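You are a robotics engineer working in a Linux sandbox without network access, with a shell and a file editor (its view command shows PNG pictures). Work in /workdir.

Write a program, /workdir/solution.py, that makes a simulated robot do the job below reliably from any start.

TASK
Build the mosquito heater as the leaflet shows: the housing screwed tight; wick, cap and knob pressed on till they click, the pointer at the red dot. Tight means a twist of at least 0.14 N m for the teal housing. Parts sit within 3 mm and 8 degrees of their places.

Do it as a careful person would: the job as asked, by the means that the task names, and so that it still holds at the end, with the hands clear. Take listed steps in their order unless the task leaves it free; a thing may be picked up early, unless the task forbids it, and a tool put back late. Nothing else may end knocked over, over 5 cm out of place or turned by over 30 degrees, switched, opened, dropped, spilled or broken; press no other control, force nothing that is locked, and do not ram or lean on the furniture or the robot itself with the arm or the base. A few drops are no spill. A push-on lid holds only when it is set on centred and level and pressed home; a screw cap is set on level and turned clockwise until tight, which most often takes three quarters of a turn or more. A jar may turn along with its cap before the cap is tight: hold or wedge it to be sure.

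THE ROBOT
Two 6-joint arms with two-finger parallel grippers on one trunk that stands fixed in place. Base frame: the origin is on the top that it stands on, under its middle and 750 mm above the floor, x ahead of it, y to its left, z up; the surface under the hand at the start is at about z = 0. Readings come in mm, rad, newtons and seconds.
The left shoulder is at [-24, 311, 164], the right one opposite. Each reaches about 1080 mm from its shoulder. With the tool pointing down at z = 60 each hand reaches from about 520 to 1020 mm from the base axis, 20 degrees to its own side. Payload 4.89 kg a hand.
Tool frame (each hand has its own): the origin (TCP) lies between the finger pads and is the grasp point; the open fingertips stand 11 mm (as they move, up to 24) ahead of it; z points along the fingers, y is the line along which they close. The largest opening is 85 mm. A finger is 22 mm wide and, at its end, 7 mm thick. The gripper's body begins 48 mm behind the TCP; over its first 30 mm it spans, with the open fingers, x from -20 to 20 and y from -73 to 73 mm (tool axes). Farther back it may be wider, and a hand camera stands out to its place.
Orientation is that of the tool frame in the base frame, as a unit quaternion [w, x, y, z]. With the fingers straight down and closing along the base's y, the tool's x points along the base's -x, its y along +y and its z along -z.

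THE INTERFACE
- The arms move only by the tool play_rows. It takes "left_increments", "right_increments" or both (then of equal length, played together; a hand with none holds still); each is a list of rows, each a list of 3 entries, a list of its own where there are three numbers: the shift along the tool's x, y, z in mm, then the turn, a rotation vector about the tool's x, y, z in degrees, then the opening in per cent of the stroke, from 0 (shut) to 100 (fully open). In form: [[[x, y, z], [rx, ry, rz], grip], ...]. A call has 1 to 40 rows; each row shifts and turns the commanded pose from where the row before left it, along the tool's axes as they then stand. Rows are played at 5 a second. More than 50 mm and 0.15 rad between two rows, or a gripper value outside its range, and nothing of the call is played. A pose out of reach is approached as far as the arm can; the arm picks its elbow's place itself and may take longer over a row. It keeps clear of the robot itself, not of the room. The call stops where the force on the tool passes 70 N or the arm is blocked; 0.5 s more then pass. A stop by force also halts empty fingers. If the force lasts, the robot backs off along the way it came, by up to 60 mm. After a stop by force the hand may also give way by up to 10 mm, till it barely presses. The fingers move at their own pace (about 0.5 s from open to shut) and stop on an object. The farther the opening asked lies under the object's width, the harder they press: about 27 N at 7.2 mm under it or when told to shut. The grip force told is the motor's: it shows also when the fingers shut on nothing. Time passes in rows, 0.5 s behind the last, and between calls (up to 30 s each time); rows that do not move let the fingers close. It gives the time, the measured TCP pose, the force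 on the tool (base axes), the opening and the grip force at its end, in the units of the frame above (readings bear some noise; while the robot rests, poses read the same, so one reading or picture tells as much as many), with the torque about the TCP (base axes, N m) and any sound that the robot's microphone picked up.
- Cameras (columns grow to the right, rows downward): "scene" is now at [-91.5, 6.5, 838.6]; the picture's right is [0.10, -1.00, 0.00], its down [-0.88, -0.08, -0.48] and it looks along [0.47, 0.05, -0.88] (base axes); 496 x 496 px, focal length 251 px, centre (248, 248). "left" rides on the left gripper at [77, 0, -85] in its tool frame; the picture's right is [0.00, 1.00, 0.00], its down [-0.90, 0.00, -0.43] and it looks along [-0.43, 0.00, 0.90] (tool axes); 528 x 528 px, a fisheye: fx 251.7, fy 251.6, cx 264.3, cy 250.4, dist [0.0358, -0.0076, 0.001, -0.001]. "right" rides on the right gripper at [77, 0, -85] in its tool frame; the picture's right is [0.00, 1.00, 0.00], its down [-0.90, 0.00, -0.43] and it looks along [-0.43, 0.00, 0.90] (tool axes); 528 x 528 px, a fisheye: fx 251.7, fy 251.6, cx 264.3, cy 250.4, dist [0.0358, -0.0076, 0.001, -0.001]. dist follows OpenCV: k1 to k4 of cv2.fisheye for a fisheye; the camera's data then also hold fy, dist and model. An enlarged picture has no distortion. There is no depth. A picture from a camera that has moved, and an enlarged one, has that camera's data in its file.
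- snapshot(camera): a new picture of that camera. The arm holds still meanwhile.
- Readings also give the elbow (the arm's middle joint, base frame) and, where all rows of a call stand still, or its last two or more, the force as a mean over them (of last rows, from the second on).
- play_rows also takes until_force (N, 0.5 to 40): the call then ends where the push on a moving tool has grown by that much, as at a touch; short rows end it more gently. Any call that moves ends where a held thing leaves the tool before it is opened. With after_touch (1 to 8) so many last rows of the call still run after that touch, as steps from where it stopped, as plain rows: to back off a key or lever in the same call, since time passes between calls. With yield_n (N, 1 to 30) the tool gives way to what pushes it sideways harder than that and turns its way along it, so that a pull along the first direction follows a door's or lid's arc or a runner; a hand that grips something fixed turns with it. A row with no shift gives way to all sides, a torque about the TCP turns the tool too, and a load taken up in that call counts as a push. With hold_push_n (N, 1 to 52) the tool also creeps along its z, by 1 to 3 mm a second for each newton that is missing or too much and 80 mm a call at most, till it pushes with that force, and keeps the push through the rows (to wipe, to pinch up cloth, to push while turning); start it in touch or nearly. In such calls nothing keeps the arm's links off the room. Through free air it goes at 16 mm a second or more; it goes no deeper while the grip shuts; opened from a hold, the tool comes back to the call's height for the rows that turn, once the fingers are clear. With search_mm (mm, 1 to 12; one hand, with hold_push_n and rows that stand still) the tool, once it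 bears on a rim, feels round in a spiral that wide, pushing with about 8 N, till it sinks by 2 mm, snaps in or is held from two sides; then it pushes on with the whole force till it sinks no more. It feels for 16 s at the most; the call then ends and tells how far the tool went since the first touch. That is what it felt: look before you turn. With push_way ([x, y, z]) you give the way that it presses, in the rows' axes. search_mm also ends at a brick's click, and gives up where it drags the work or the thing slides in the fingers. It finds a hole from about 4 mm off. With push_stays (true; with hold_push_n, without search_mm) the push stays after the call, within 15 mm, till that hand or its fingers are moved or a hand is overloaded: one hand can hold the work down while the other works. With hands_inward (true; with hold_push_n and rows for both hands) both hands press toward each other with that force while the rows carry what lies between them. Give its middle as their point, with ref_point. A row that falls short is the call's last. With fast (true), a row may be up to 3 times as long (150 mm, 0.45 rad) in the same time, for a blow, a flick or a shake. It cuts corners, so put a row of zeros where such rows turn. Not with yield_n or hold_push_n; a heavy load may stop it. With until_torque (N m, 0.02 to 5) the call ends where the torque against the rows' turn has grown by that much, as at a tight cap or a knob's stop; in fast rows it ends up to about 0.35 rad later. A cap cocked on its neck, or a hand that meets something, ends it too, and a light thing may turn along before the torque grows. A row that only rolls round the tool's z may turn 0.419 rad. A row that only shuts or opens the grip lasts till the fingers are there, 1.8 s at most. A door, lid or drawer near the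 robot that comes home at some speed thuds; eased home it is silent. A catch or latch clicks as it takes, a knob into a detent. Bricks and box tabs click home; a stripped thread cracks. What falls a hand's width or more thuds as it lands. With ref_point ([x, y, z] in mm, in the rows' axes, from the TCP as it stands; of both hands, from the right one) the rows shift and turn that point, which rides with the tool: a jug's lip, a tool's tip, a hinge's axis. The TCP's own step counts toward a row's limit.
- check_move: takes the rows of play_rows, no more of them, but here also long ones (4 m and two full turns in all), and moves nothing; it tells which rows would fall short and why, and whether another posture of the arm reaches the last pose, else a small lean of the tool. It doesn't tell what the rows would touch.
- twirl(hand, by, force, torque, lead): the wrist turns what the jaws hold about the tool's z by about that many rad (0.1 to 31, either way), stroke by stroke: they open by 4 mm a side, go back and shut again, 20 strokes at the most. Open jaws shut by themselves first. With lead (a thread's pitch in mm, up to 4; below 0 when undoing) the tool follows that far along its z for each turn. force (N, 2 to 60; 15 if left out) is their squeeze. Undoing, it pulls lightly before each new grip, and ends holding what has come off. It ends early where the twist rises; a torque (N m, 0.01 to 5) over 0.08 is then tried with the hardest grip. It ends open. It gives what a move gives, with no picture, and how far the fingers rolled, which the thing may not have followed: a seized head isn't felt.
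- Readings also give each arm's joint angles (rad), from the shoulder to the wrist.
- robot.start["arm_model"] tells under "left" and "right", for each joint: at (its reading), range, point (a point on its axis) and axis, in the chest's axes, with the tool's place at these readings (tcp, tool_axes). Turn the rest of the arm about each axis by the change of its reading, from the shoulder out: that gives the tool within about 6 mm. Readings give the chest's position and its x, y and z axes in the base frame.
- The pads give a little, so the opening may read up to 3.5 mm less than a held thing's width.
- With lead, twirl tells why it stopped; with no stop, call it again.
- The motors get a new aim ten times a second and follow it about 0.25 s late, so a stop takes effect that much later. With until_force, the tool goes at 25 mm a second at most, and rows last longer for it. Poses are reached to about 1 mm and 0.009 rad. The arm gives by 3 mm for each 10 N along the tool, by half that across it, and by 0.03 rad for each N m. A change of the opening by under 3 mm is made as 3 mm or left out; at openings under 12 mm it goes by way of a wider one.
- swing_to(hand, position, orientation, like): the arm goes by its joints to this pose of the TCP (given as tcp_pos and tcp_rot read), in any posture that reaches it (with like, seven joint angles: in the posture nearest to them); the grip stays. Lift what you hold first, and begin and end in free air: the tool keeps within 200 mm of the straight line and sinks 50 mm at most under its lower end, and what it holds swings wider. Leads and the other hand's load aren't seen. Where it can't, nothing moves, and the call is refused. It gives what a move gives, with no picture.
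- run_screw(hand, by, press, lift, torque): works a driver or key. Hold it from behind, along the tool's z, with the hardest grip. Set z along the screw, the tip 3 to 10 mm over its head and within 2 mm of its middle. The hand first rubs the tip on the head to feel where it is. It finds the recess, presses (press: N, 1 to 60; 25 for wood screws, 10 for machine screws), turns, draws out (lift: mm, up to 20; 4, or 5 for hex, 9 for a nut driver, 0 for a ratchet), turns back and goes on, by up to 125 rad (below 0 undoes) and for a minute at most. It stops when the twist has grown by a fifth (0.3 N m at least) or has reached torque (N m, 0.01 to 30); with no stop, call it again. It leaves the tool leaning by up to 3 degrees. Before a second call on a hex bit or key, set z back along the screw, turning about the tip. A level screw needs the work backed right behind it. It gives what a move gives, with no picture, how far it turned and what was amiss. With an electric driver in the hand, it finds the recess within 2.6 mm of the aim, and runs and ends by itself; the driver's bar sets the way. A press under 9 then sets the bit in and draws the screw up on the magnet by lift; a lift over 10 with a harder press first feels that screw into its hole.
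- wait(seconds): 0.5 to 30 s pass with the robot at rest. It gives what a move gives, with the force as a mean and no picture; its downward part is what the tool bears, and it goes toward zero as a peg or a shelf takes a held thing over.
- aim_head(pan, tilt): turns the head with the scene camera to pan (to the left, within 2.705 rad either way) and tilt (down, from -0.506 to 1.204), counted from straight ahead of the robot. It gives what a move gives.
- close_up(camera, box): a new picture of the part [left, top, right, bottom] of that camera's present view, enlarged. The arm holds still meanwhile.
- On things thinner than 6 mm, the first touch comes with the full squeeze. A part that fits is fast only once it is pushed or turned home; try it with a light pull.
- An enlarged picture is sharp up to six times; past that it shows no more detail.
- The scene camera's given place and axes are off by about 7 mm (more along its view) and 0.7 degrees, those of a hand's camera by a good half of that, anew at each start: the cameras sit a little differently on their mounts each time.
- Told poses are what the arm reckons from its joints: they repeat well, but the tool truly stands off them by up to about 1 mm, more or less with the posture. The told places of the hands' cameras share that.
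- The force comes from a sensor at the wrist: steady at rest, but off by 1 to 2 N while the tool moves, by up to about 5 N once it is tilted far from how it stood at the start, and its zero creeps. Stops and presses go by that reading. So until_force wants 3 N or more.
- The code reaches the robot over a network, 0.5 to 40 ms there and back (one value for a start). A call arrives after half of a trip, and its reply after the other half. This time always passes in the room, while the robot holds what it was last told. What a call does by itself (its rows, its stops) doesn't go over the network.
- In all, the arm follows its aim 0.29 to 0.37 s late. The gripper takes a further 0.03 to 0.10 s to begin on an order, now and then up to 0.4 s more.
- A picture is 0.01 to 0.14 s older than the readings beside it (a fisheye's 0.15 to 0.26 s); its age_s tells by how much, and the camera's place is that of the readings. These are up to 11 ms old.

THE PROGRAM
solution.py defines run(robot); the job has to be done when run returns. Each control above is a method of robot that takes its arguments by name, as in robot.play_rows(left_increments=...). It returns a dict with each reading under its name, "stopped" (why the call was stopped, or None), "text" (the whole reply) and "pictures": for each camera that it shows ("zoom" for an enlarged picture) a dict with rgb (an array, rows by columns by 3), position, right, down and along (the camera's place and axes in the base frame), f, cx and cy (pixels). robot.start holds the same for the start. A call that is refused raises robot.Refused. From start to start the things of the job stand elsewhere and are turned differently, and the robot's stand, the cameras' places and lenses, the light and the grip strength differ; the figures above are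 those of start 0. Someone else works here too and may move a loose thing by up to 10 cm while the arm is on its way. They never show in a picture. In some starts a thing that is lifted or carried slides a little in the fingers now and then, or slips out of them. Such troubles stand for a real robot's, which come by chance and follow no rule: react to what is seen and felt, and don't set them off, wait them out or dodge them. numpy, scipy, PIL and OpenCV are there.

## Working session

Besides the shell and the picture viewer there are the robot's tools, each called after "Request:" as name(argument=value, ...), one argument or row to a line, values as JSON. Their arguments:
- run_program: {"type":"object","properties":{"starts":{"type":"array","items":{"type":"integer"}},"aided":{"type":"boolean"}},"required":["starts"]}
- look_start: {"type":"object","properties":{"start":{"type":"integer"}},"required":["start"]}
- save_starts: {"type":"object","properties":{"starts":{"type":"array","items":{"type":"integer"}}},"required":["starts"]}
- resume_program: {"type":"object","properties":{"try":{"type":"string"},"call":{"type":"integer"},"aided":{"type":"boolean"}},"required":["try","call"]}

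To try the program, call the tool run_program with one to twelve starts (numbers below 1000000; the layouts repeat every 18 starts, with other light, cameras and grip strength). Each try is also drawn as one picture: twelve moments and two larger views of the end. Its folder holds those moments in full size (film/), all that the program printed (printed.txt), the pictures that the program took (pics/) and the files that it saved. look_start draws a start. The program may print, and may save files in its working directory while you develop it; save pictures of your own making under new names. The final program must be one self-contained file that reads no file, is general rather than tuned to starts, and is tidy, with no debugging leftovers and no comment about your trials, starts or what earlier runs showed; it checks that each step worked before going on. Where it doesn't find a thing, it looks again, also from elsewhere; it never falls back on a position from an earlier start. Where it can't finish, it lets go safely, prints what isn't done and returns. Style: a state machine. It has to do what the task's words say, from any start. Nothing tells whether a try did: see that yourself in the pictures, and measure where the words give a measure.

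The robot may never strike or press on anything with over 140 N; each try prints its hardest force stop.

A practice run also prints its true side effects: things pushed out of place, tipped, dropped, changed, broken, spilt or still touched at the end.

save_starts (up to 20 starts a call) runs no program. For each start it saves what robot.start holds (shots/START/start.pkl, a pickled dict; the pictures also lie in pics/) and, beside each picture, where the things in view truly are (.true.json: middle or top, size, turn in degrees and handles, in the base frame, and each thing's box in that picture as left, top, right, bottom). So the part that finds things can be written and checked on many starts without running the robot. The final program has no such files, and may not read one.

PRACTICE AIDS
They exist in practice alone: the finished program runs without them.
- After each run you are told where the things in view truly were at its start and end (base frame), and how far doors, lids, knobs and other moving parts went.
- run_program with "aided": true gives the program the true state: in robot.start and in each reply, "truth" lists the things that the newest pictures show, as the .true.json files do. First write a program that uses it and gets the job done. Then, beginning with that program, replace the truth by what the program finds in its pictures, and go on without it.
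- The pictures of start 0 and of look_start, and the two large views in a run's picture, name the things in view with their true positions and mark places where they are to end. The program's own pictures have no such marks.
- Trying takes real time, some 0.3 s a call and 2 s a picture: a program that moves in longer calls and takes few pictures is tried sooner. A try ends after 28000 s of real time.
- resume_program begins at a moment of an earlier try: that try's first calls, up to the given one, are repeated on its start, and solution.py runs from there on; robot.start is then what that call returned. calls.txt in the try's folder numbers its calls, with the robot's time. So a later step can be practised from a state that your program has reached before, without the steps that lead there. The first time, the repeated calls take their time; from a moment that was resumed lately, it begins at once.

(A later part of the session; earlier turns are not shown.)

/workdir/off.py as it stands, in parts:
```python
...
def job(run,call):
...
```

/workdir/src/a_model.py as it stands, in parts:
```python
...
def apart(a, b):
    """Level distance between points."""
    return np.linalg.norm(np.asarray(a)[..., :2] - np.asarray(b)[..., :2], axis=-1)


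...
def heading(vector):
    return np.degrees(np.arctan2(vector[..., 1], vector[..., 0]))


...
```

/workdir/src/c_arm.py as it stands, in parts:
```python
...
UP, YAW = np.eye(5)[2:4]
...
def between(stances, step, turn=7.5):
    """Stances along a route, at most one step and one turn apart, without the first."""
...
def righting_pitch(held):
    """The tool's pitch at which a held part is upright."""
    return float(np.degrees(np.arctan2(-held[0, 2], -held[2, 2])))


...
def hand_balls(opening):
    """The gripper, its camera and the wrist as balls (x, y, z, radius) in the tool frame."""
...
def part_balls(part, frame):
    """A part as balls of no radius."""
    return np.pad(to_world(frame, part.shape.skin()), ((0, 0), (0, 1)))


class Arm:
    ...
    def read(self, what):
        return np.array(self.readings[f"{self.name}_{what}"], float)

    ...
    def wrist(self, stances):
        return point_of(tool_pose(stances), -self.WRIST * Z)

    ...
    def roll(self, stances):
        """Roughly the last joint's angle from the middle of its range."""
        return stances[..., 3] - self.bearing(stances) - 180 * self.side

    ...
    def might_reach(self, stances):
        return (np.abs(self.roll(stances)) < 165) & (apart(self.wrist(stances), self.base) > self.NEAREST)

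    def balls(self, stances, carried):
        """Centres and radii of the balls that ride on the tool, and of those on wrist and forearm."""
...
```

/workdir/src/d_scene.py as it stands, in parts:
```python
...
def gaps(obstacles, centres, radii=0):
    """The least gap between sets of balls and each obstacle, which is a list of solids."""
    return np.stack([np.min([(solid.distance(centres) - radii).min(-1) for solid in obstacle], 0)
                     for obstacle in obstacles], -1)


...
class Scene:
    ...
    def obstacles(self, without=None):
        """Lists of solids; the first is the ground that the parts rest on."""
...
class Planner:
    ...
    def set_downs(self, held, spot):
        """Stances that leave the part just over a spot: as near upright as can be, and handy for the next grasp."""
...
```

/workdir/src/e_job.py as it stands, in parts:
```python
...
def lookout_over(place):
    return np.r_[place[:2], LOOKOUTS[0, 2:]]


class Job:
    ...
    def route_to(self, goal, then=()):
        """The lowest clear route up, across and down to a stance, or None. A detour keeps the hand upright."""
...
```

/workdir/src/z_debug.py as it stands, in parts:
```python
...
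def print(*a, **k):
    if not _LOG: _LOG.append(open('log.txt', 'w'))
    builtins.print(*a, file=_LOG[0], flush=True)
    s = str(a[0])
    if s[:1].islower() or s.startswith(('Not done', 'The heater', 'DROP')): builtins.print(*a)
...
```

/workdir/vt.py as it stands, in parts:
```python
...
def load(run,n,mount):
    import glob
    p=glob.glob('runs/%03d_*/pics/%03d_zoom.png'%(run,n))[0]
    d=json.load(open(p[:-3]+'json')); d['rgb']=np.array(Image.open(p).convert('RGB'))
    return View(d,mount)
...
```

```bash
cd /workdir && cat src/b_vision.py
```

```text
# ------------------------------------------------------------------ vision

class View:
    """An enlarged picture of a hand camera, with the camera's mounting error taken out."""

    def __init__(self, picture, mount):
        axes = np.column_stack([picture[k] for k in ("right", "down", "along")])
        self.told = pose(picture["position"], Rotation.from_matrix(axes).as_matrix())
        self.mount = mount
        self.focal = picture["f"]
        self.centre = np.array([picture["cx"], picture["cy"]]) - 0.5
        self.rgb = np.asarray(picture["rgb"], np.float32)
        self.tone = np.sqrt(self.rgb + 4)
        self.free = np.ones(self.rgb.shape[:2], np.float32)
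        self._edges, self._colours = {}, {}

    @property
    def camera(self):
        return self.told @ self.mount

    @property
    def eye(self):
        return self.camera[:3, 3]

    def project(self, points):
        local = to_local(self.camera, points)
        return self.centre + self.focal * local[..., :2] / np.maximum(local[..., 2:], 1)

    def scale(self, point):
        """Pixels per mm at a point."""
        return self.focal / max(to_local(self.camera, point)[2], 30)

    def block(self, points):
        """Leave out what the convex hull of these points covers."""
        hull = cv2.convexHull(np.clip(self.project(points), -5000, 5000).astype(np.int32))
        cv2.fillConvexPoly(self.free, hull, 0)

    @staticmethod
    def sample(image, pixels):
        flat = pixels.reshape(-1, 2).astype(np.float32)
        rows = np.resize(flat, (len(flat) // 4096 + 1, min(len(flat), 4096), 2))
        values = cv2.remap(image, rows, None, cv2.INTER_LINEAR).reshape((-1,) + image.shape[2:])
        return values[:len(flat)].reshape(pixels.shape[:-1] + image.shape[2:])

    def edges(self, blur):
        """Saturating edge strength, as a vector at twice the gradient's angle."""
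        level = max(round(2 * np.log2(blur)), 0)
        if level not in self._edges:
            sigma = 2 ** (level / 2)
            smooth = cv2.GaussianBlur(self.tone, (0, 0), sigma) * sigma / 8
            gx, gy = cv2.Sobel(smooth, -1, 1, 0), cv2.Sobel(smooth, -1, 0, 1)
            xx, yy, xy = (gx * gx).sum(2), (gy * gy).sum(2), (gx * gy).sum(2)
            size = np.sqrt(xx + yy + 1e-9)
            self._edges[level] = np.dstack([xx - yy, 2 * xy]) / (size * (size + 0.35))[..., None]
        return self._edges[level]

    def colour(self, name):
        """Mask of a colour class; the tests are loose, for the light varies."""
        if not self._colours:
            smooth = cv2.GaussianBlur(self.rgb, (0, 0), 1) + 3
            r, g, b = np.moveaxis(smooth, 2, 0)
            grey = smooth.max(2) < 1.45 * smooth.min(2)
            masks = {
                "yellow": (b < 0.36 * g) & (r > 0.95 * g) & (r < 1.7 * g),
                "teal": (g > 1.35 * r) & (b > 1.25 * r),
                "clay": (r > 1.5 * g) & (b > 0.45 * g),
                "red": (r > 1.7 * g) & (b > 0.7 * g),
                "grey": grey,
                "white": grey & (g > 0.75 * np.median(g)),
                "dark": grey & (g < 1.1 * np.median(g)),
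            }
            self._colours = {key: mask.astype(np.float32) for key, mask in masks.items()}
        return self._colours[name]

    def shows(self, name, points):
        return self.sample(self.colour(name), self.project(points))

    def warmth(self, points):
        red, _, blue = np.moveaxis(self.sample(self.rgb, self.project(points)), -1, 0)
        return (red - blue) / (red + blue + 6)


def hidden_by(tubes, points, eye):
    """Which points lie behind the tubes as seen from eye, all in the tubes' frame."""
    way = eye - points
    rise = np.where(np.abs(way[..., 2]) < 1e-6, 1e-6, way[..., 2])
    a = (way[..., :2] ** 2).sum(-1) + 1e-9
    b = (way[..., :2] * points[..., :2]).sum(-1)
    c = (points[..., :2] ** 2).sum(-1)
    hidden = np.zeros(a.shape, bool)
    for inner, outer, low, high in tubes:
        t0, t1 = (low + 0.1 - points[..., 2]) / rise, (high - 0.1 - points[..., 2]) / rise
        t0, t1 = np.maximum(np.minimum(t0, t1), 0), np.minimum(np.maximum(t0, t1), 1)
        near, first, last = (c + t * (2 * b + a * t) for t in (np.clip(-b / a, t0, t1), t0, t1))
        hidden |= (t1 > t0) & (near < (outer - 0.2) ** 2) & (np.maximum(first, last) > (inner + 0.2) ** 2)
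    return hidden


def shoulder_outline(shape, eyes, density):
    """A rounded shoulder shows an edge only where the line of sight grazes it."""
    _, radius, _, z = shape.tubes[-1]
    outward, tangents, _ = about(Z, np.arange(0, 360, 15 / density)).transpose(2, 0, 1)
    core = (radius - shape.shoulder) * outward + z * Z
    normals = unit(np.cross(tangents, eyes[:, None] - core)) * np.sign(eyes[:, None, 2:] - z)
    return core + shape.shoulder * normals, np.broadcast_to(tangents, normals.shape), normals[..., 2] > -0.05


def outline(shape, poses, eye, density=1.0):
    """Edge points, tangents and their visibility for each pose of a shape."""
    marks = list(shape.marks)
    for radius, z in shape.rims:
        marks += circle_marks((0, 0, z), radius, int(density * (10 + 0.8 * radius)))
    marks = np.broadcast_to(np.array(marks, np.float32), (len(poses), len(marks), 2, 3))
    points, tangents = [marks[:, :, 0]], [marks[:, :, 1]]
    eyes = np.einsum("ni,nij->nj", eye - poses[:, :3, 3], poses[:, :3, :3]).astype(np.float32)
    bearing, distance = np.arctan2(eyes[:, 1], eyes[:, 0]), np.hypot(eyes[:, 0], eyes[:, 1])
    for (_, radius, low, high), side in itertools.product(shape.tubes, (-1, 1)):
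        angle = (bearing + side * np.arccos(radius / np.maximum(distance, radius)))[:, None]
        z = np.linspace(low, high, int(density * (high - low) / 5) + 2, dtype=np.float32)[1:-1]
        flank = np.stack(np.broadcast_arrays(radius * np.cos(angle), radius * np.sin(angle), z), -1)
        points.append(flank)
        tangents.append(np.broadcast_to(Z, flank.shape))
    points, tangents = np.concatenate(points, 1), np.concatenate(tangents, 1)
    edges = points, tangents, ~hidden_by(shape.tubes, points, eyes[:, None])
    if shape.shoulder:
        edges = [np.concatenate(pair, 1) for pair in zip(edges, shoulder_outline(shape, eyes, density))]
    return edges


def drawn(view, poses, points, tangents):
    """Pixels and edge normals of outline points."""
    pixels = view.project(to_world(poses, points))
    along = unit(view.project(to_world(poses, points + 0.1 * tangents)) - pixels)
    return pixels, along[..., ::-1] * (1, -1)


def weighed(poses, normals, visible):
    """Edge directions at twice their angle, and the weights of the outline's points.

    A lying shape's short sides count as much as its long ones, or any two parallel edges would pass for it.
    """
    nx, ny = np.moveaxis(normals, -1, 0)
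    directions, count = np.stack([nx * nx - ny * ny, 2 * nx * ny], -1), visible.sum(-1, keepdims=True) + 1e-6
    main = (np.abs(poses[..., 2, 2:3]) < 0.5) * (directions * visible[..., None]).sum(-2) / count
    weights = visible * (1 - (directions * main[..., None, :]).sum(-1))
    return directions, weights * count / (weights.sum(-1, keepdims=True) + 1e-6)


def likeness(view, shape, poses, blur):
    """How well the picture's edges, blurred by so many pixels, follow the outline at each pose."""
    scores = []
    for batch in np.array_split(poses, len(poses) // 1500 + 1):
        points, tangents, visible = outline(shape, batch, view.eye)
        pixels, normals = drawn(view, batch, points, tangents)
        directions, weights = weighed(batch, normals, visible)
        seen = weights * view.sample(view.free, pixels)
        match = (view.sample(view.edges(blur), pixels) * directions).sum(-1)
        scores.append((match * seen).sum(1) / (0.7 * seen.sum(1) + 0.3 * visible.sum(1) + 1))
    return np.concatenate(scores)


def colour_share(view, shape, poses):
    """Share of a round shape's surface that shows its colour, for each pose."""
    points = np.array([((inner + 3 * outer) / 4 * np.cos(a), (inner + 3 * outer) / 4 * np.sin(a), z)
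                       for inner, outer, low, high in shape.tubes
                       for z in (0.7 * low + 0.3 * high, high - 1) for a in np.arange(5) * 0.4 * np.pi])
    return view.shows(shape.colour, to_world(poses, points)).mean(1)


@dataclass
class Freedom:
    """The ways in which a pose may vary, each counted in mm."""
    shifts: tuple
    turns: tuple = ()
    pivot: tuple = (0, 0, 0)    # in the thing's frame
    lever: float = 30.0         # turns count as the travel at this distance

    def __len__(self):
        return len(self.shifts) + len(self.turns)

    def vary(self, frame, amounts):
        amounts, count = np.atleast_2d(amounts), len(self.shifts)
        turn = Rotation.from_rotvec(
            amounts[:, count:] @ np.reshape(self.turns, (-1, 3)) / self.lever).as_matrix() @ frame[:3, :3]
        pivot = frame[:3, :3] @ self.pivot + frame[:3, 3]
        return pose(pivot + amounts[:, :count] @ np.array(self.shifts) - turn @ self.pivot, turn)

    def around(self, frame, spans, step):
        return self.vary(frame, grid(*(step * np.arange(-(s // step), s // step + 1) for s in spans)))


@dataclass
class Fit:
    """A pose found in a picture, with the edge points that bear it out."""
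    frame: np.ndarray
    score: float = 0.0      # likeness at the finest scale
    support: float = 0.0    # share of the outline that lies on an edge
    points: np.ndarray = None
    pixels: np.ndarray = None
    normals: np.ndarray = None

    @property
    def evidence(self):
        """Grows with the length of outline that matches, so that unlike poses can be compared."""
        return (self.score - 0.2) * len(self.points) / self.support if self.support else -np.inf

    def convinces(self, score=0.33, support=0.65):
        return self.score >= score and self.support >= support

    def misses(self, view, frame):
        """Distance in pixels of each edge point from its outline at this pose."""
        return ((view.project(to_world(frame, self.points)) - self.pixels) * self.normals).sum(-1)


def nearest_edges(view, shape, frame, window):
    """Pair the outline with the edges within a window (pixels) of it."""
    points, tangents, visible = (v[0] for v in outline(shape, frame[None], view.eye, 2.0))
    pixels, normals = drawn(view, frame, points, tangents)
    seen = visible & (view.sample(view.free, pixels) > 0.9)
    weights = weighed(frame, normals, visible)[1][seen]
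    points, pixels, normals = points[seen], pixels[seen], normals[seen]
    if len(points) < 12:
        return Fit(frame, 0, 0, points, pixels, normals)
    offsets = 0.5 * np.arange(-int(2 * window) - 3, int(2 * window) + 4)
    across = pixels[:, None] + offsets[:, None] * normals[:, None]
    sideways = (normals[:, ::-1] * (1, -1))[:, None]
    smooth = cv2.GaussianBlur(view.tone, (0, 0), 0.8)
    profile = np.mean([view.sample(smooth, across + s * sideways) for s in (-2, -1, 0, 1, 2)], 0)
    slope = np.linalg.norm(profile[:, 2:] - profile[:, :-2], axis=-1)
    before, here, after, offsets = slope[:, :-2], slope[:, 1:-1], slope[:, 2:], offsets[2:-2]
    peaks = (here >= before) & (here > after) & (here > 0.12)
    best = np.arange(len(here)), (peaks * np.sqrt(here) * np.exp(-(offsets / window) ** 2)).argmax(1)
    bend = np.minimum(before[best] - 2 * here[best] + after[best], -1e-6)
    offset = offsets[best[1]] + 0.25 * (before[best] - after[best]) / bend
    found = peaks[best]
    return Fit(frame, 0, weights[found].sum() / max(weights.sum(), 0.3 * visible.sum()), points[found],
               (pixels + offset[:, None] * normals)[found], normals[found])


def polish(view, shape, frame, freedom):
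    """Draw a nearly right pose onto the picture's edges."""
    scale = view.scale(frame[:3, 3])
    for window in (0.7, 0.5, 0.35, 0.35):
        fit = nearest_edges(view, shape, frame, max(window * scale, 1.2))
        if len(fit.points) < 12:
            return Fit(frame)
        miss = fit.misses(view, frame) / scale
        slopes = (fit.misses(view, freedom.vary(frame, 0.01 * np.eye(len(freedom)))) / scale - miss) / 0.01
        weighted = slopes / (1 + (miss / max(0.15, 0.5 / scale)) ** 2)
        step = np.linalg.solve(weighted @ slopes.T + 0.02 * np.eye(len(freedom)), -weighted @ miss)
        frame = freedom.vary(frame, step)[0]
    fit.frame, fit.score = frame, float(likeness(view, shape, frame[None], 0.25 * scale)[0])
    return fit


def best_of(fits):
    """Of the fits that score about the best, the one with the most evidence."""
    top = max(fit.score for fit in fits)
    return max((fit for fit in fits if fit.score >= top - 0.05), key=lambda fit: fit.evidence)


def best_fit(view, shape, poses, freedom, step, keep=8):
    """Search coarse to fine, from poses that lie about one step apart."""
    if not len(poses):
        return Fit(pose())
    scale = view.scale(poses[:, :3, 3].mean(0))
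    neighbours = grid(*[(-1, 0, 1)] * len(freedom))
    while True:
        scores = likeness(view, shape, poses, 0.5 * step * scale)
        ranked = poses[np.argsort(-scores)[:50 * keep]]
        if step * scale < 0.8 or step < 0.3:
            return best_of([polish(view, shape, frame, freedom) for frame in ranked[:2]])
        kept = []
        while len(ranked) and len(kept) < keep:
            kept.append(ranked[0])
            gap = np.abs((ranked - ranked[0]) * (freedom.lever, freedom.lever, freedom.lever, 1))
            ranked = ranked[gap.max((1, 2)) > 0.9 * step]
        step *= 0.6
        poses = np.concatenate([freedom.vary(frame, step * neighbours) for frame in kept])


def rough_fits(view, shape, poses, freedom, step, count):
    """The best fits at so many different places, the most telling first."""
    scores = likeness(view, shape, poses, 0.5 * step * view.scale(poses[:, :3, 3].mean(0)))
    ranked, fits = poses[np.argsort(-scores)], []
    while len(ranked) and len(fits) < count:
        middles = point_of(ranked, shape.middle)
        near = apart(middles, middles[0]) < 15
        fits.append(best_fit(view, shape, ranked[near][:100], freedom, step, keep=4))
        ranked = ranked[~near]
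    return sorted(fits, key=lambda fit: -fit.score * fit.support)


def places_near(middle, radius, step):
    """Points on the table's top around a middle."""
    span = np.arange(-radius, radius + step / 2, step)
    places = grid(span, span, [0.0])
    return places[apart(places, 0 * X) <= radius] + (*middle[:2], 0)


DEPTH_STRIDE = 4    # a shift along the line of sight shows so much less than one across it
FLAT, UPRIGHT = Freedom((X, Y)), Freedom((X, Y, Z))
FOOT_FREEDOM = Freedom((X, Y), (Z,), FOOT_MIDDLE, 40)


def find_foot(view, shape, near, radius, calibrated):
    """Look for the foot, starting from its red dot. An uncalibrated camera sees it at a wrong height."""
    poses, turns = [], about(Z, np.arange(0, 360, 2))
    for z in [0] if calibrated else range(-24, 25, 8):
        dots = places_near(near, radius, 2) + (DECK + z) * Z
        for dot in dots[view.shows("red", dots) > 0.5]:
            if view.shows("grey", dot + turns[::20] @ (6 * X)).mean() > 0.6:
                poses.extend(pose(dot - turns @ RED_DOT, turns))
    freedom = FOOT_FREEDOM if calibrated else replace(FOOT_FREEDOM, shifts=UPRIGHT.shifts)
    return best_fit(view, shape, np.array(poses), freedom, 2)


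def find_tray(view, near):
    places = places_near(near, 110, 4)
    floor = grid([-50, 0, 50], [-50, 0, 50], [TRAY_FLOOR])
    places = places[view.shows("grey", places[:, None] + floor).mean(1) > 0.5]
    poses = pose(places[:, None], about(Z, np.arange(-45, 45, 3))).reshape(-1, 4, 4)
    return best_fit(view, TRAY, poses, Freedom((X, Y), (Z,), lever=TRAY_HALF), 4)


def find_leaflet(view, near):
    poses = pose(places_near(near, 120, 5)[:, None], about(Z, np.arange(-16, 17, 2))).reshape(-1, 4, 4)
    edge = grid([0], np.linspace(-0.9, 0.9, 9) * LEAFLET_HALF, [0])
    paper, table = (np.median(view.warmth(to_world(poses, edge + x * X)), 1) for x in (12, -12))
    contrast = table - paper
    return best_fit(view, LEAFLET, poses[contrast >= 0.4 * contrast.max()],
                    Freedom((X, Y), (Z,), lever=0.7 * LEAFLET_HALF), 5)


def find_bare_spot(view, near):
    """The nearest place with no edges to be seen around it, or None."""
    places = places_near(near, 45, 15)
    pixels = view.project(places[:, None] + places_near(0 * X, 75, 3))
    plain = np.linalg.norm(view.sample(view.edges(2), pixels), axis=-1) < 0.6
    places = places[(plain * view.sample(view.free, pixels)).mean(1) > 0.985]
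    return min(places, key=lambda place: apart(place, near), default=None)


def resting(shape, places, way):
    """Poses of a round shape that rests in one of the three ways with its middle over the places."""
    turns = about(Z, np.arange(0, 360, 150 / shape.reach) if way == LYING else [0]) @ about(Y, way)
    lift = shape.radius if way == LYING else shape.height / 2
    return pose(places[:, None] + lift * Z - turns @ shape.middle, turns).reshape(-1, 4, 4)


def with_pointer(view, fit, freedom):
    """A knob's fit turned so that its x lies along the white pointer; void where there is none."""
    frames = fit.frame @ pose(turn=about(Z, np.arange(360)))
    scores = likeness(view, POINTER, frames, 0.5 * view.scale(fit.frame[:3, 3]))
    rivals = np.roll(scores, -scores.argmax())[35:-35]
    if scores.max() < max(0.2, 1.5 * rivals.max()):
        return Fit(fit.frame)
    frame = frames[scores.argmax()]
    return polish(view, POINTED_KNOB, frame, replace(freedom, turns=(*freedom.turns, frame[:3, 2])))


def is_part(part, fit, surely=False):
    """The wick is thin and dark, so its edges are fainter than those of the other parts."""
    if surely:
        upright_wick = part is WICK and lean(fit.frame) < 1 and fit.convinces(0.33, 0.62)
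        return upright_wick or fit.convinces(0.47, 0.84) or fit.convinces(0.4, 0.92)
    return fit.convinces(0.24, 0.55) if part is WICK else fit.convinces()


def tilting(shape, frame):
    return Freedom((X, Y, Z), tuple(frame[:3, :2].T), shape.middle, shape.reach)


def fit_loose(view, part, guess, spans):
    """A loose part's pose within spans (x, y, z) of a guess; it may lean on something.

    With no span in z it keeps the guess's height, unless the picture speaks against that.
    """
    shape, poses = part.shape, UPRIGHT.around(guess, spans, 1.5)
    fit, freedom = best_fit(view, shape, poses, UPRIGHT, 1.5), UPRIGHT
    doubt = max(2.5, 0.014 * np.linalg.norm(guess[:3, 3] - view.eye))
    if not spans[2]:
        level = best_fit(view, shape, poses, FLAT, 1.5)
        if abs((fit.frame - guess)[2, 3]) < doubt or fit.score < level.score + 0.03:
            fit, freedom = level, FLAT
    on_end = not 1 < lean(guess) < 179
    if not (on_end and is_part(part, fit, surely=True)):
        free = tilting(shape, guess)
        leaning = best_fit(view, shape, poses, free, 2.5, keep=4)
        if leaning.score > fit.score + (0.08 if on_end else 0):
            fit, freedom = leaning, free
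    top_shows = unit(view.eye - fit.frame[:3, 3]) @ fit.frame[:3, 2] > 0.45
    return with_pointer(view, fit, freedom) if part is KNOB and top_shows else fit


def identify(view, part, guess):
    """Fit what may be the part either way round and, failing that, propped up on something."""
    shape = part.shape

    def either_way(frame):
        return best_of([fit_loose(view, part, way, (3, 3, 0))
                        for way in (frame, frame @ pose(2 * shape.middle, about(Y, 180)))
                        if lean(way) < max(shape.ways) + 45])

    fit, free = either_way(guess), tilting(shape, guess)
    if is_part(part, fit, surely=True) or fit.score < 0.25:
        return fit
    poses = free.around(guess, (3, 3, 3, 1.3 * shape.radius, 1.3 * shape.radius), 2.5)
    propped = either_way(best_fit(view, shape, poses, free, 2.5).frame)
    return propped if is_part(part, propped, surely=True) else fit


def fit_gripped(view, part, guess, pads):
    """A part's pose between the pads. It counts as slid only where the picture calls for that."""
    x, y, z = pads[:3, :3].T
    pointed = part is KNOB and guess[:3, 2] @ z < -0.85
    shape = POINTED_KNOB if pointed else part.shape
    swivel = Freedom((x, y), (y,), to_local(guess, pads[:3, 3]), shape.reach)
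    ray = unit(point_of(guess, shape.middle) - view.eye)
    slide = Freedom((np.cross(y, ray), y, DEPTH_STRIDE * ray))
    both = Freedom(slide.shifts, (y,), shape.middle, shape.reach)
    step, ranked = 0.5 + shape.reach / 40, []
    for freedom, spans, handicap in ((swivel, None, 0), (slide, (14, 0, 4), 0.02),
                                     (swivel, (0, 0, 0.7 * shape.reach), 0.03),
                                     (both, (18, 0, 5, 0.6 * shape.reach), 0.05)):
        fit = (best_fit(view, shape, freedom.around(guess, spans, step), freedom, step) if spans
               else polish(view, shape, guess, freedom))
        fit = with_pointer(view, fit, freedom) if pointed else fit
        shift = point_of(fit.frame, swivel.pivot) - pads[:3, 3]
        across, deep = abs(shift @ slide.shifts[0]), abs(shift @ ray)
        handicap += 0.05 * (not spans and abs(shift @ x) > 0.7) + 0.1 * (deep > 0.7 + 3 * across)
        ranked.append((fit.score - handicap, fit))
    return max(ranked, key=lambda entry: entry[0])[1]
```

```bash
cd /workdir && cat src/a_model.py; cat src/z_debug.py
```

```text
"""Builds the mosquito heater in the leaflet's order with two arms.

Things are found by fitting their outlines to pictures of the hand cameras,
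which are first calibrated on the heater's foot. A state machine then takes
each part through: find, pick, carry, insert, fasten, inspect.
Lengths are in mm, angles in degrees, poses are 4 x 4 matrices in the base frame.
"""
import itertools
from dataclasses import dataclass, field, replace
from enum import Enum, auto

import cv2
import numpy as np
from scipy.optimize import least_squares
from scipy.spatial.transform import Rotation

X, Y, Z = np.eye(3)


class Setback(Exception):
    """A step did not work out; the state machine decides how to go on."""


# ---------------------------------------------------------------- geometry

def pose(place=(0, 0, 0), turn=np.eye(3)):
    """Pose(s) from place(s) and rotation matrix or matrices."""
    place = np.asarray(place, float)
    out = np.zeros(np.broadcast_shapes(place.shape[:-1], turn.shape[:-2]) + (4, 4))
    out[..., :3, :3], out[..., :3, 3], out[..., 3, 3] = turn, place, 1
    return out


def about(axis, degrees):
    return Rotation.from_rotvec(np.multiply.outer(np.radians(degrees), axis)).as_matrix()


def shifted(frame, by):
    return pose(by) @ frame


def to_world(frame, points):
    return points @ np.swapaxes(frame[..., :3, :3], -1, -2) + frame[..., None, :3, 3]


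def to_local(frame, points):
    return (points - frame[:3, 3]) @ frame[:3, :3]


def point_of(frame, point):
    return frame[..., :3, 3] + frame[..., :3, :3] @ point


def apart(a, b):
    """Level distance between points."""
    return np.linalg.norm(np.asarray(a)[..., :2] - np.asarray(b)[..., :2], axis=-1)


def unit(vectors):
    return vectors / (np.linalg.norm(vectors, axis=-1, keepdims=True) + 1e-12)


def heading(vector):
    return np.degrees(np.arctan2(vector[..., 1], vector[..., 0]))


def lean(frame):
    """Angle between a frame's z and the vertical."""
    return float(np.degrees(np.arccos(np.clip(frame[2, 2], -1, 1))))


def wrapped(degrees):
    return (degrees + 180) % 360 - 180


def grid(*axes):
    return np.stack(np.meshgrid(*axes, indexing="ij"), -1).reshape(-1, len(axes))


# ------------------------------------------------------- the things' shapes

def line_marks(start, end, count):
    """Edge samples (point, tangent) along a straight line."""
    start, end = np.array(start, float), np.array(end, float)
    return [(start + (end - start) * (i + 0.5) / count, unit(end - start)) for i in range(count)]


def circle_marks(middle, radius, count):
    turns = about(Z, np.arange(count) * 360 / count)
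    return [(np.add(middle, radius * t[:, 0]), t[:, 1]) for t in turns]


def square_marks(half, height, count):
    return [mark for t in about(Z, [0, 90, 180, 270])
            for mark in line_marks(t @ (half, -half, height), t @ (half, half, height), count)]


STANDING, LYING, UPSIDE_DOWN = 0, 90, 180


@dataclass
class Shape:
    """A thing in its own frame: z along its axis, from its underside."""
    colour: str
    tubes: list = field(default_factory=list)   # (inner radius, outer radius, from z, to z)
    rims: list = field(default_factory=list)    # circular edges (radius, z)
    marks: list = field(default_factory=list)   # other edges (point, tangent)
    shoulder: float = 0                         # radius to which the top of the last tube is rounded

    @property
    def radius(self):
        return max(tube[1] for tube in self.tubes)

    @property
    def height(self):
        return max(self.tubes[-1][3] + self.shoulder, *(z for _, z in self.rims))

    @property
    def middle(self):
        return self.height / 2 * Z

    @property
    def reach(self):
        """Radius of the ball around its middle that holds it."""
        return float(np.hypot(self.radius, self.height / 2))

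    @property
    def ways(self):
        """The leans at which it can rest."""
        return (STANDING, LYING, UPSIDE_DOWN) if self.tubes[-1][1] > self.height / 4 else (STANDING, LYING)

    def skin(self):
        """Points on its flanks and along its axis."""
        return np.array([point + z * Z for _, outer, low, high in self.tubes
                         for z in np.linspace(low, high, int((high - low) / 15) + 2)
                         for point in [0 * X, *(about(Z, np.arange(0, 360, 30)) @ (outer * X))]])

    def stacked(self, other, z):
        """This shape with another on its axis at height z."""
        return Shape(self.colour,
                     self.tubes + [(a, b, z + low, z + high) for a, b, low, high in other.tubes],
                     self.rims + [(r, z + h) for r, h in other.rims], self.marks)


# The foot's frame has its origin under the collar and its x toward the dial.
DECK = 24.0
SHAFT = np.array([74.0, 0.0, DECK])
RED_DOT = SHAFT - 20 * Y
FOOT_MIDDLE = np.array([34.0, 0.0, DECK / 2])
FOOT_HALF = np.array([68.0, 30.0, DECK / 2])
DIAL = Shape("white", marks=circle_marks(RED_DOT, 3, 16) + circle_marks(SHAFT + 9 * Z, 3, 12)
             + [mark for t in about(Z, [20, 70, 120, 170, 220]) for side in (-0.6, 0.6)
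                for mark in line_marks(SHAFT + t @ (17.3, side, 0), SHAFT + t @ (20.7, side, 0), 3)])
FOOT = replace(DIAL, tubes=[(20.8, 24.3, DECK, 36)], rims=[(20.8, 35.8), (21.6, 37), (23.6, 37), (24.3, 36)])

TRAY_HALF, TRAY_FLOOR, TRAY_RIM = 85.0, 5.0, 11.0
TRAY = Shape("grey", marks=square_marks(TRAY_HALF, TRAY_RIM, 12)
             + square_marks(TRAY_HALF - 4, TRAY_RIM, 6))
HOLDER_RADIUS, HOLDER_TOP, HOLDER_FLOOR = 14.0, 54.0, 8.0

# The leaflet's frame lies in the middle of its lower edge, with x toward its back.
LEAFLET_HALF, LEAFLET_LENGTH, LEAFLET_LEAN = 210.0, 297.0, about(Y, 27)
LEAFLET = Shape("white", marks=line_marks(-LEAFLET_HALF * Y, LEAFLET_HALF * Y, 30)
                + [mark for y in (-LEAFLET_HALF, LEAFLET_HALF)
                   for mark in line_marks(y * Y, y * Y + LEAFLET_LEAN @ (100 * Z), 8)])


@dataclass(eq=False)
class Part:
    name: str
    shape: Shape
    width: float        # where it is gripped
    tips: float         # height on the part that the fingertips reach down to
    entry: float = 0    # height of its underside over the table where it starts to engage,
    rest: float = 0     # where it comes to rest,
    seat: float = 0     # and where it is home
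    fastening: str = ""     # the state that follows once it rests there


PARTS = [
    Part("refill", Shape("yellow", [(0, 20.2, 0, 38), (0, 15, 38, 44), (4.1, 9, 46, 56)],
                         [(20.1, 0.5), (20.2, 17), (20.2, 35), (9, 46), (9, 56), (5.1, 56), (4.1, 55)]),
         width=40.4, tips=18, entry=37, rest=24, seat=24),
    Part("wick", Shape("dark", [(0, 3.5, 0, 46), (0, 7.5, 46, 55), (0, 3.5, 55, 79)],
                       [(3.4, 0.8), (7.5, 45.8), (7.1, 55), (3.5, 55), (3.5, 79), (2.5, 80)]),
         width=7, tips=57, entry=80, rest=35, seat=34, fastening="press"),
    Part("housing", Shape("teal", [(25, 29, 0, 70.5), (4.35, 25.3, 70.5, 73.5)],
                          [(29, 0), (25.5, 0), (29, 70.5), (25.3, 70.5), (25.3, 73.5), (24.3, 74.5),
                           (5.35, 74.5), (4.35, 73.5)]),
         width=58, tips=46, entry=44, rest=30.5, seat=24.5, fastening="screw"),
    Part("ring", Shape("clay", [(4.35, 11, 0, 15)],
                       [(11, 0), (5.35, 0), (4.35, 1), (11, 15), (10, 16), (5.35, 16), (4.35, 15)]),
         width=22, tips=3, entry=114, rest=99, seat=99),
    Part("shield", Shape("grey", [(11.8, 14.85, 0, 17.2)],
                         [(14.85, 0), (12.6, 0), (11.8, 0.8), (14.85, 17.6), (14.45, 18), (12.6, 18),
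                          (11.8, 17.2)]),
         width=29.7, tips=3, entry=115, rest=99, seat=99),
    Part("cap", Shape("white", [(25.5, 29.1, 0, 26), (8, 27.5, 26, 27.5)],
                      [(29.1, 0), (26, 0), (27.55, 27.5), (8, 30)]),
         width=58, tips=6, entry=99, rest=96.5, seat=95, fastening="press"),
    Part("knob", Shape("dark", [(3.3, 13.85, 0, 10), (0, 13.57, 10, 14.2)],
                       [(13.85, 0), (4.2, 0), (3.3, 0.9)], shoulder=1.8),
         width=28, tips=3, entry=33, rest=25.5, seat=24, fastening="point"),
]
REFILL, WICK, HOUSING, RING, SHIELD, CAP, KNOB = PARTS
COLLAR = Part("collar", FOOT, width=48.6, tips=DECK + 3)

POINTER_CORNERS = [(0.85, -1.45, 16.1), (12.2, -1.45, 16.1), (12.2, 1.45, 16.1), (0.85, 1.45, 16.1)]
POINTER = Shape("white", marks=[mark for i, count in enumerate((2, 10, 2, 10))
                                for mark in line_marks(POINTER_CORNERS[i - 1], POINTER_CORNERS[i], count)])
POINTED_KNOB = replace(KNOB.shape, marks=POINTER.marks)




# ---- development logging
import pickle, traceback, time
np.set_printoptions(precision=2, suppress=True, linewidth=170)
import builtins
_LOG = []
def print(*a, **k):
    if not _LOG: _LOG.append(open('log.txt', 'w'))
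    builtins.print(*a, file=_LOG[0], flush=True)
    s = str(a[0])
    if s[:1].islower() or s.startswith(('Not done', 'The heater', 'DROP')): builtins.print(*a)
class Logged:
    def __init__(s, robot, n=0): s.r, s.start, s.Refused, s.n = robot, robot.start, robot.Refused, n
    def __getattr__(s, name):
        def call(**kw):
            r = getattr(s.r, name)(**kw); s.n += 1
            if name == 'check_move' and 'fall short' in r['text']: print('  #%d check:' % s.n, len(list(kw.values())[0]), r['text'].replace('\n', ' ')[:150])
            if 'clock' in r:
                h = kw.get('hand') or ('left' if 'left_increments' in kw else 'right')
                opts = {k: v for k, v in kw.items() if 'increments' not in k and k != 'push_way'}
                extra = [l for l in r['text'].split('\n') if not l.startswith(('left_', 'right_', 'chest', 'head', 'clock', 'truth', 'left joints', 'right joints'))]
                extra = [e for e in extra if e.strip()]
                if set(opts) - {'until_force'} or extra or r['stopped'] or np.linalg.norm(r[h + '_ft_force']) > 5:
                    print('  #%d %s' % (s.n, h[0]), r[h + '_tcp_pos'], 'F', r[h + '_ft_force'], 'Tz', r[h + '_ft_torque'][2], 'w', r[h + '_grip_width'], r[h + '_finger_force'], *opts.values(), *[e.replace('; the commanded pose now lies on the row\'s line, as far along as the tool got', '').replace('the force on the tool changed by as much as was asked','touch') for e in extra])
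            return r
        return call
def ft(f): return '%s lean %.1f hd %.1f/%.1f s %.2f/%.2f' % (f.frame[:3, 3], lean(f.frame), heading(f.frame[:3, 0]), heading(f.frame[:3, 2]), f.score, f.support)
VIEWS = []
def _wrap(owner, name, after):
    get = owner.get if isinstance(owner, dict) else lambda n: getattr(owner, n)
    f = get(name)
    def g(*a, **k):
        r = f(*a, **k); after(r, *a); return r
    if isinstance(owner, dict): owner[name] = g
    else: setattr(owner, name, g)
G = globals()
_wrap(Arm, 'look', lambda v, a, *_: VIEWS.append(v.told))
_wrap(G, 'fit_loose', lambda f, v, p, *_: 'either_way' in ''.join(traceback.format_stack(limit=6)) or print('  v%d loose' % len(VIEWS), p.name, ft(f)))
_wrap(G, 'identify', lambda f, v, p, *_: print('  v%d loose id' % len(VIEWS), p.name, ft(f)))
for _n in ('find_foot', 'find_tray', 'find_leaflet'): _wrap(G, _n, lambda f, *_, n=_n: print('  v%d' % len(VIEWS), n, ft(f)))
_wrap(Arm, 'calibrate', lambda f, a, *_: print('  mount', a.mount[:3, 3], Rotation.from_matrix(a.mount[:3, :3]).as_rotvec(degrees=True), 'cam', a.camera[:3, 3], 'bias', a.bias, None if f is None else f[:3, 3]))
_wrap(Job, 'take_stock', lambda r, *_: print('  stock', *['%s %s %.2f' % (p.name, np.round(f.frame[:2, 3]), f.score) for p, f in r]))
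_wrap(Job, 'hover', lambda r, j, s, c, *_: print('  hover', r, j.target, '%.0f' % c.min(initial=np.inf), np.isfinite(c).sum()))
_wrap(G, 'find_bare_spot', lambda r, *_: print('  v%d bare' % len(VIEWS), r))
LAST = []
_conv = Fit.convinces
def _c(s, *a): LAST[:] = [s]; return _conv(s, *a)
Fit.convinces = _c
_wrap(Job, 'measure_foot', lambda r, j: print('  v%d foot' % len(VIEWS), r, ft(LAST[0])))
_wrap(Job, 'measure_dial', lambda r, j: print('  v%d dial' % len(VIEWS), point_of(LAST[0].frame, SHAFT), ft(LAST[0])))
_mh = Job.sees_held
def _m(j):
    old = j.held
    try: return _mh(j)
    finally:
        if j.held is not None: print('  v%d held' % len(VIEWS), j.held[:3, 3], 'd', (j.held - old)[:3, 3], 'tilt %.1f s %.2f/%.2f' % (righting_pitch(j.held), LAST[0].score, LAST[0].support), 'at', to_local(j.scene.seat(j.part, 0), (j.arm.frame @ j.held)[:3, 3]))
Job.sees_held = _m
_wrap(Job, 'lower', lambda r, j, *_: print('  lowered', r, to_local(j.scene.seat(j.part, 0), (j.arm.frame @ j.held)[:3, 3]), 'hd %.1f' % heading((np.linalg.inv(j.scene.seat(j.part, 0)) @ j.arm.frame @ j.held)[:3, 0])))
STATES = {}
def _state(name):
    f = getattr(Job, name)
    def g(j):
        print('%s %s %s call %d t %.0f cpu %.0f' % (name.upper(), j.part.name, j.arm.name, j.robot.n, j.arm.readings['clock'], time.process_time()), flush=True)
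        s = j.scene
        STATES[j.robot.n] = pickle.dumps(dict(state=name.upper(), cur=j.arm.name, job={k: getattr(j, k) for k in ('held', 'target', 'setbacks', 'room_made', 'sure')},
            scene={k: getattr(s, k) for k in ('leaflet', 'foot', 'trays', 'holders')}, loose={p.name: f for p, f in s.loose.items()}, built=len(s.built),
            arms={a.name: dict({k: getattr(a, k) for k in ('mount', 'camera', 'opening', 'bias', 'calibrated', 'aim', 'aim_known', 'clicked', 'base')}, lens={k: v for k, v in a.lens.items() if k != 'rgb'}) for a in (j.arm, j.idle_arm)}))
        pickle.dump(STATES, open('states.pkl', 'wb'))
        return f(j)
    setattr(Job, name, g)
for _s in State:
    if _s is not State.END: _state(_s.name.lower())
def restore(robot, blob, n):
    d = pickle.loads(blob); robot = Logged(robot, n + 1); robot.start = dict(robot.r.wait(seconds=0.5))
    robot.start['arm_model'] = {h: {'point': [d['arms'][h]['base']]} for h in d['arms']}
    for h in d['arms']: d['arms'][h]['lens']['rgb'] = np.zeros((528, 528, 3))
    robot.start['pictures'] = {h: d['arms'][h]['lens'] for h in d['arms']}
    j = Job(robot)
    for a in (j.arm, j.idle_arm): a.__dict__.update(d['arms'][a.name])
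    if j.arm.name != d['cur']: j.arm, j.idle_arm = j.idle_arm, j.arm
    j.__dict__.update(d['job']); j.scene.__dict__.update(d['scene'])
    j.scene.loose = {p: d['loose'][p.name] for p in PARTS if p.name in d['loose']}; j.scene.built = PARTS[:d['built']]
    return j, State[d['state']]
def go_on(j, state):
    first = [True]; ca = j.change_arm
    def entry():
        if first: first.clear(); return state
        return ca()
    j.change_arm = entry; j.run()
def run(robot):
    if 'BLOB' in G: go_on(*restore(robot, BLOB, CALL))
    else: Job(Logged(robot)).run()
```

```bash
cd /workdir && cat > /tmp/t8.py <<'E'
exec(open('off.py').read())
Arm.reaches=lambda s,r: s.might_reach(between([s.stance,*r],20)).all()
for R,call in (('029_start7',74),('029_start7',104),('029_start6',118),('029_start1',792),('028_start6',133),('028_start1',91)):
    j=job(R,call); pl=j.planner; t=time.time()
    print(j.arm.base, j.scene.leaflet[:3,3], heading(j.scene.leaflet[:3,0]))
    j.arm.yard=np.array([345,350*j.arm.side,0.])
    r=j.route_to(lookout_over(j.arm.yard)); print(R,j.arm.name,j.arm.stance,None if r is None else np.round(r).tolist(),time.time()-t)
    S,c=pl.set_downs(j.held,j.arm.yard)
    for k in np.argsort(c)[:2]: print('   ',righting_pitch(j.held),S[k],c[k])
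E
python3 /tmp/t8.py
python3 - <<'E'
import pickle
for s in range(18):
    d=pickle.load(open('/workdir/shots/%d/start.pkl'%s,'rb'))
    print(s,d['arm_model']['left']['point'][0],d['arm_model']['right']['point'][0], d.get('chest position'))
E
```

```text
[  60. -420.] [211.64 -10.76   0.  ] -0.03658346108603005
029_start7 right [  31.13   79.36  133.84 -138.18  -14.97] None 0.6288681030273438
    168.0514713495362 [ 346.57 -355.85   49.71 -255.      0.  ] 3526.222246491757
    168.0514713495362 [ 345.   -356.06   49.71 -270.      0.  ] 3529.222246491757
[  60. -420.] [211.64 -10.76   0.  ] -0.03658346108603005
029_start7 right [  5.47 228.01  70.24 -29.52   0.02] None 0.7141444683074951
    91.88894183514284 [ 346.52 -355.68   48.17 -255.      0.  ] 3526.2162672312716
    91.88894183514284 [ 345.   -355.88   48.17 -270.      0.  ] 3529.2162672312716
[ 60. 420.] [211.38  -2.81   0.  ] 0.18131718897979085
029_start6 left [ 96.28  92.77  45.99 -29.84  -7.49] None 0.19490647315979004
    78.89593743720752 [375.52 341.61  28.47 165.   -11.1 ] 3755.7838856943117
    78.89593743720752 [376.66 349.8   28.47 180.   -11.1 ] 3758.7838856943117
[ 60. 420.] [210.42  -8.77   0.  ] 0.06242748996518149
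029_start1 left [  47.18 -227.05   52.54   -0.03   -0.03] None 0.27945923805236816
    152.20890751343202 [355.1  347.44  27.95 165.   -27.79] 8694.382377808759
    152.20890751343202 [355.41 350.14  27.95 180.   -27.79] 8695.882377808759
[  60. -420.] [212.13  -2.6    0.  ] 0.13927252647422653
028_start6 right [ 48.93 104.29  46.48 -50.45 -30.02] None 1.0996038913726807
    54.2778474836052 [ 345.31 -350.46   29.34 -165.    -35.72] 3798.993151235797
    54.2778474836052 [ 345.17 -350.53   29.34 -180.    -35.72] 3801.9931512357966
[  60. -420.] [210.3   -8.85   0.  ] 0.08876541190398843
028_start1 right [ 44.54 150.2   54.7  -25.     7.53] None 0.7785134315490723
    94.4593501321215 [ 372.3  -342.72   28.38 -165.      4.46] 3665.2111503052784
    94.4593501321215 [ 373.25 -350.04   28.38 -180.      4.46] 3668.2111503052784
0 [60.0, 420.0, 0.0] [60.0, -420.0, 0.0] [-0.1, 0.0, 164.0]
1 [60.0, 420.0, 0.0] [60.0, -420.0, 0.0] [0.0, -0.1, 164.1]
2 [60.0, 420.0, 0.0] [60.0, -420.0, 0.0] [-0.1, -0.2, 164.1]
3 [60.0, 420.0, 0.0] [60.0, -420.0, 0.0] [-0.0, 0.1, 163.8]
4 [60.0, 420.0, 0.0] [60.0, -420.0, 0.0] [0.0, -0.1, 164.0]
5 [60.0, 420.0, 0.0] [60.0, -420.0, 0.0] [-0.0, -0.1, 164.1]
6 [60.0, 420.0, 0.0] [60.0, -420.0, 0.0] [-0.0, -0.2, 164.1]
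7 [60.0, 420.0, 0.0] [60.0, -420.0, 0.0] [-0.1, -0.1, 163.9]
8 [60.0, 420.0, 0.0] [60.0, -420.0, 0.0] [-0.1, -0.2, 164.0]
9 [60.0, 420.0, 0.0] [60.0, -420.0, 0.0] [-0.0, -0.1, 164.0]
10 [60.0, 420.0, 0.0] [60.0, -420.0, 0.0] [-0.2, -0.1, 163.9]
11 [60.0, 420.0, 0.0] [60.0, -420.0, 0.0] [0.1, 0.1, 164.1]
12 [60.0, 420.0, 0.0] [60.0, -420.0, 0.0] [0.1, 0.1, 164.1]
13 [60.0, 420.0, 0.0] [60.0, -420.0, 0.0] [0.0, -0.0, 164.1]
14 [60.0, 420.0, 0.0] [60.0, -420.0, 0.0] [-0.0, 0.2, 163.9]
15 [60.0, 420.0, 0.0] [60.0, -420.0, 0.0] [0.1, 0.1, 164.1]
16 [60.0, 420.0, 0.0] [60.0, -420.0, 0.0] [-0.1, -0.0, 164.0]
17 [60.0, 420.0, 0.0] [60.0, -420.0, 0.0] [-0.0, 0.1, 164.0]
```

View /workdir/start0/pics/000_scene.png

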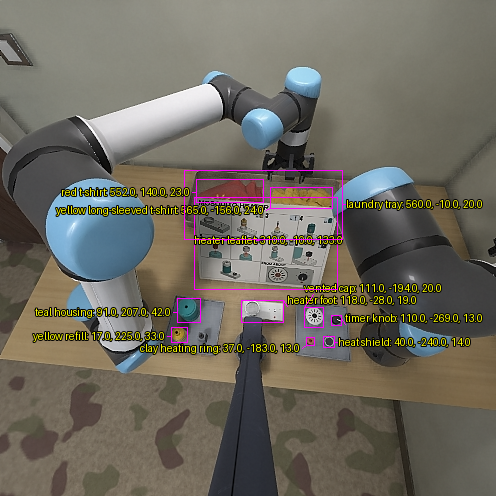

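```bash
cd /workdir && cat > /tmp/t8.py <<'E'
exec(open('off.py').read())
for R,call in (('029_start7',74),('029_start6',118),('029_start1',792)):
    j=job(R,call); pl=j.planner; t=time.time(); arm=j.arm
    arm.yard=np.array([345,350*j.arm.side,0.]); goal=lookout_over(arm.yard); start=arm.stance; obstacles=j.scene.obstacles()
    carried = np.vstack([hand_balls(arm.width), part_balls(j.part, j.held)])
    def clearance(*stances): return gaps(obstacles, *arm.balls(between([stances[0], *stances], 10, 6), carried)).min(0)
    print(start, goal, 'roll', arm.roll(goal), arm.might_reach(goal)); print(clearance(start)); print(clearance(goal))
    for lift in (0,60,120,180):
        top = max(start[2], goal[2]) + lift
        across = [start + (top - start[2]) * UP, goal + (top - goal[2]) * UP]
        S=between([start,*across,goal],20)
        print(lift, clearance(*across), arm.might_reach(S).all(), apart(arm.wrist(S),arm.base).min())
E
python3 /tmp/t8.py
```

```text
[  31.13   79.36  133.84 -138.18  -14.97] [ 345. -350.  190.    0.    0.] roll 193.36873236313704 False
[ 88.93   6.01 189.01 254.14 155.46  84.31  67.14 175.38  79.92  56.59 103.78 202.24 267.52 203.15 289.76]
[143.29 347.2  654.92 158.27  46.88 500.73 574.23 248.58 327.86 574.87 563.92 370.77 345.65 283.86 280.34]
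0 [139.95  12.65 192.99 126.73  -8.93 137.9  112.   133.9  110.36  90.67 131.11 175.34 204.16 126.95 172.93] False 265.86596905410016
60 [199.65  23.63 211.96 144.74   8.23 196.74 164.8  193.6  170.   139.97 172.54 222.59 247.52 182.43 223.13] False 265.86596905410016
120 [259.48  35.23 235.28 169.6   30.29 256.12 221.11 253.45 229.83 193.36 221.21 274.72 296.23 239.7  275.13] False 265.86596905410016
180 [319.38  47.52 265.47 194.28  66.58 315.74 278.97 313.35 289.68 249.72 274.31 329.55 347.22 298.04 329.61] False 265.86596905410016
[ 96.28  92.77  45.99 -29.84  -7.49] [345. 350. 190.   0.   0.] roll -193.36873236313704 False
[ 19.68   9.64  57.89 376.23  53.95  30.14  78.11 170.94   6.89  60.76 211.63 275.18 200.9  289.2 ]
[155.85 347.2  158.27 654.92  62.88 233.01 349.75 501.56 370.31 238.32 579.85 633.61 533.02 615.27]
0 [155.85  71.17 118.65 376.77  -6.02 152.45 145.35 231.06  95.58 104.8  281.46 335.5  246.09 329.88] False 242.17745501222302
60 [215.85  83.65 147.94 384.58  11.24 212.38 195.18 274.78 151.54 158.14 316.87 365.35 283.59 360.7 ] False 242.17745501222302
120 [275.85  96.39 169.52 401.15  31.78 272.33 249.47 323.75 209.66 214.96 358.79 401.99 327.5  398.22] False 242.17745501222302
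180 [335.85 109.3  196.45 419.73  76.96 332.3  305.87 375.93 268.57 273.13 405.16 443.7  375.75 440.63] False 242.17745501222302
[  47.18 -227.05   52.54   -0.03   -0.03] [345. 350. 190.   0.   0.] roll -193.36873236313704 False
[ 22.42  70.1  286.06  46.57 118.34 288.3  313.3   35.69 144.75]
[164.87 347.2  158.27 654.92  67.14 245.04 364.73 499.74 310.72]
0 [159.87  59.96 152.02  52.45  -2.68 169.03 206.67 153.87  44.31] False 285.5090864999653
60 [219.87  72.4  178.01  77.72  21.85 225.43 244.8  213.87 103.97] False 285.5090864999653
120 [279.87  84.95 194.87 104.51  46.64 283.3  290.33 273.87 163.87] False 285.5090864999653
180 [339.87  97.45 219.02 145.77  89.44 341.9  340.33 333.87 223.83] False 285.5090864999653
```

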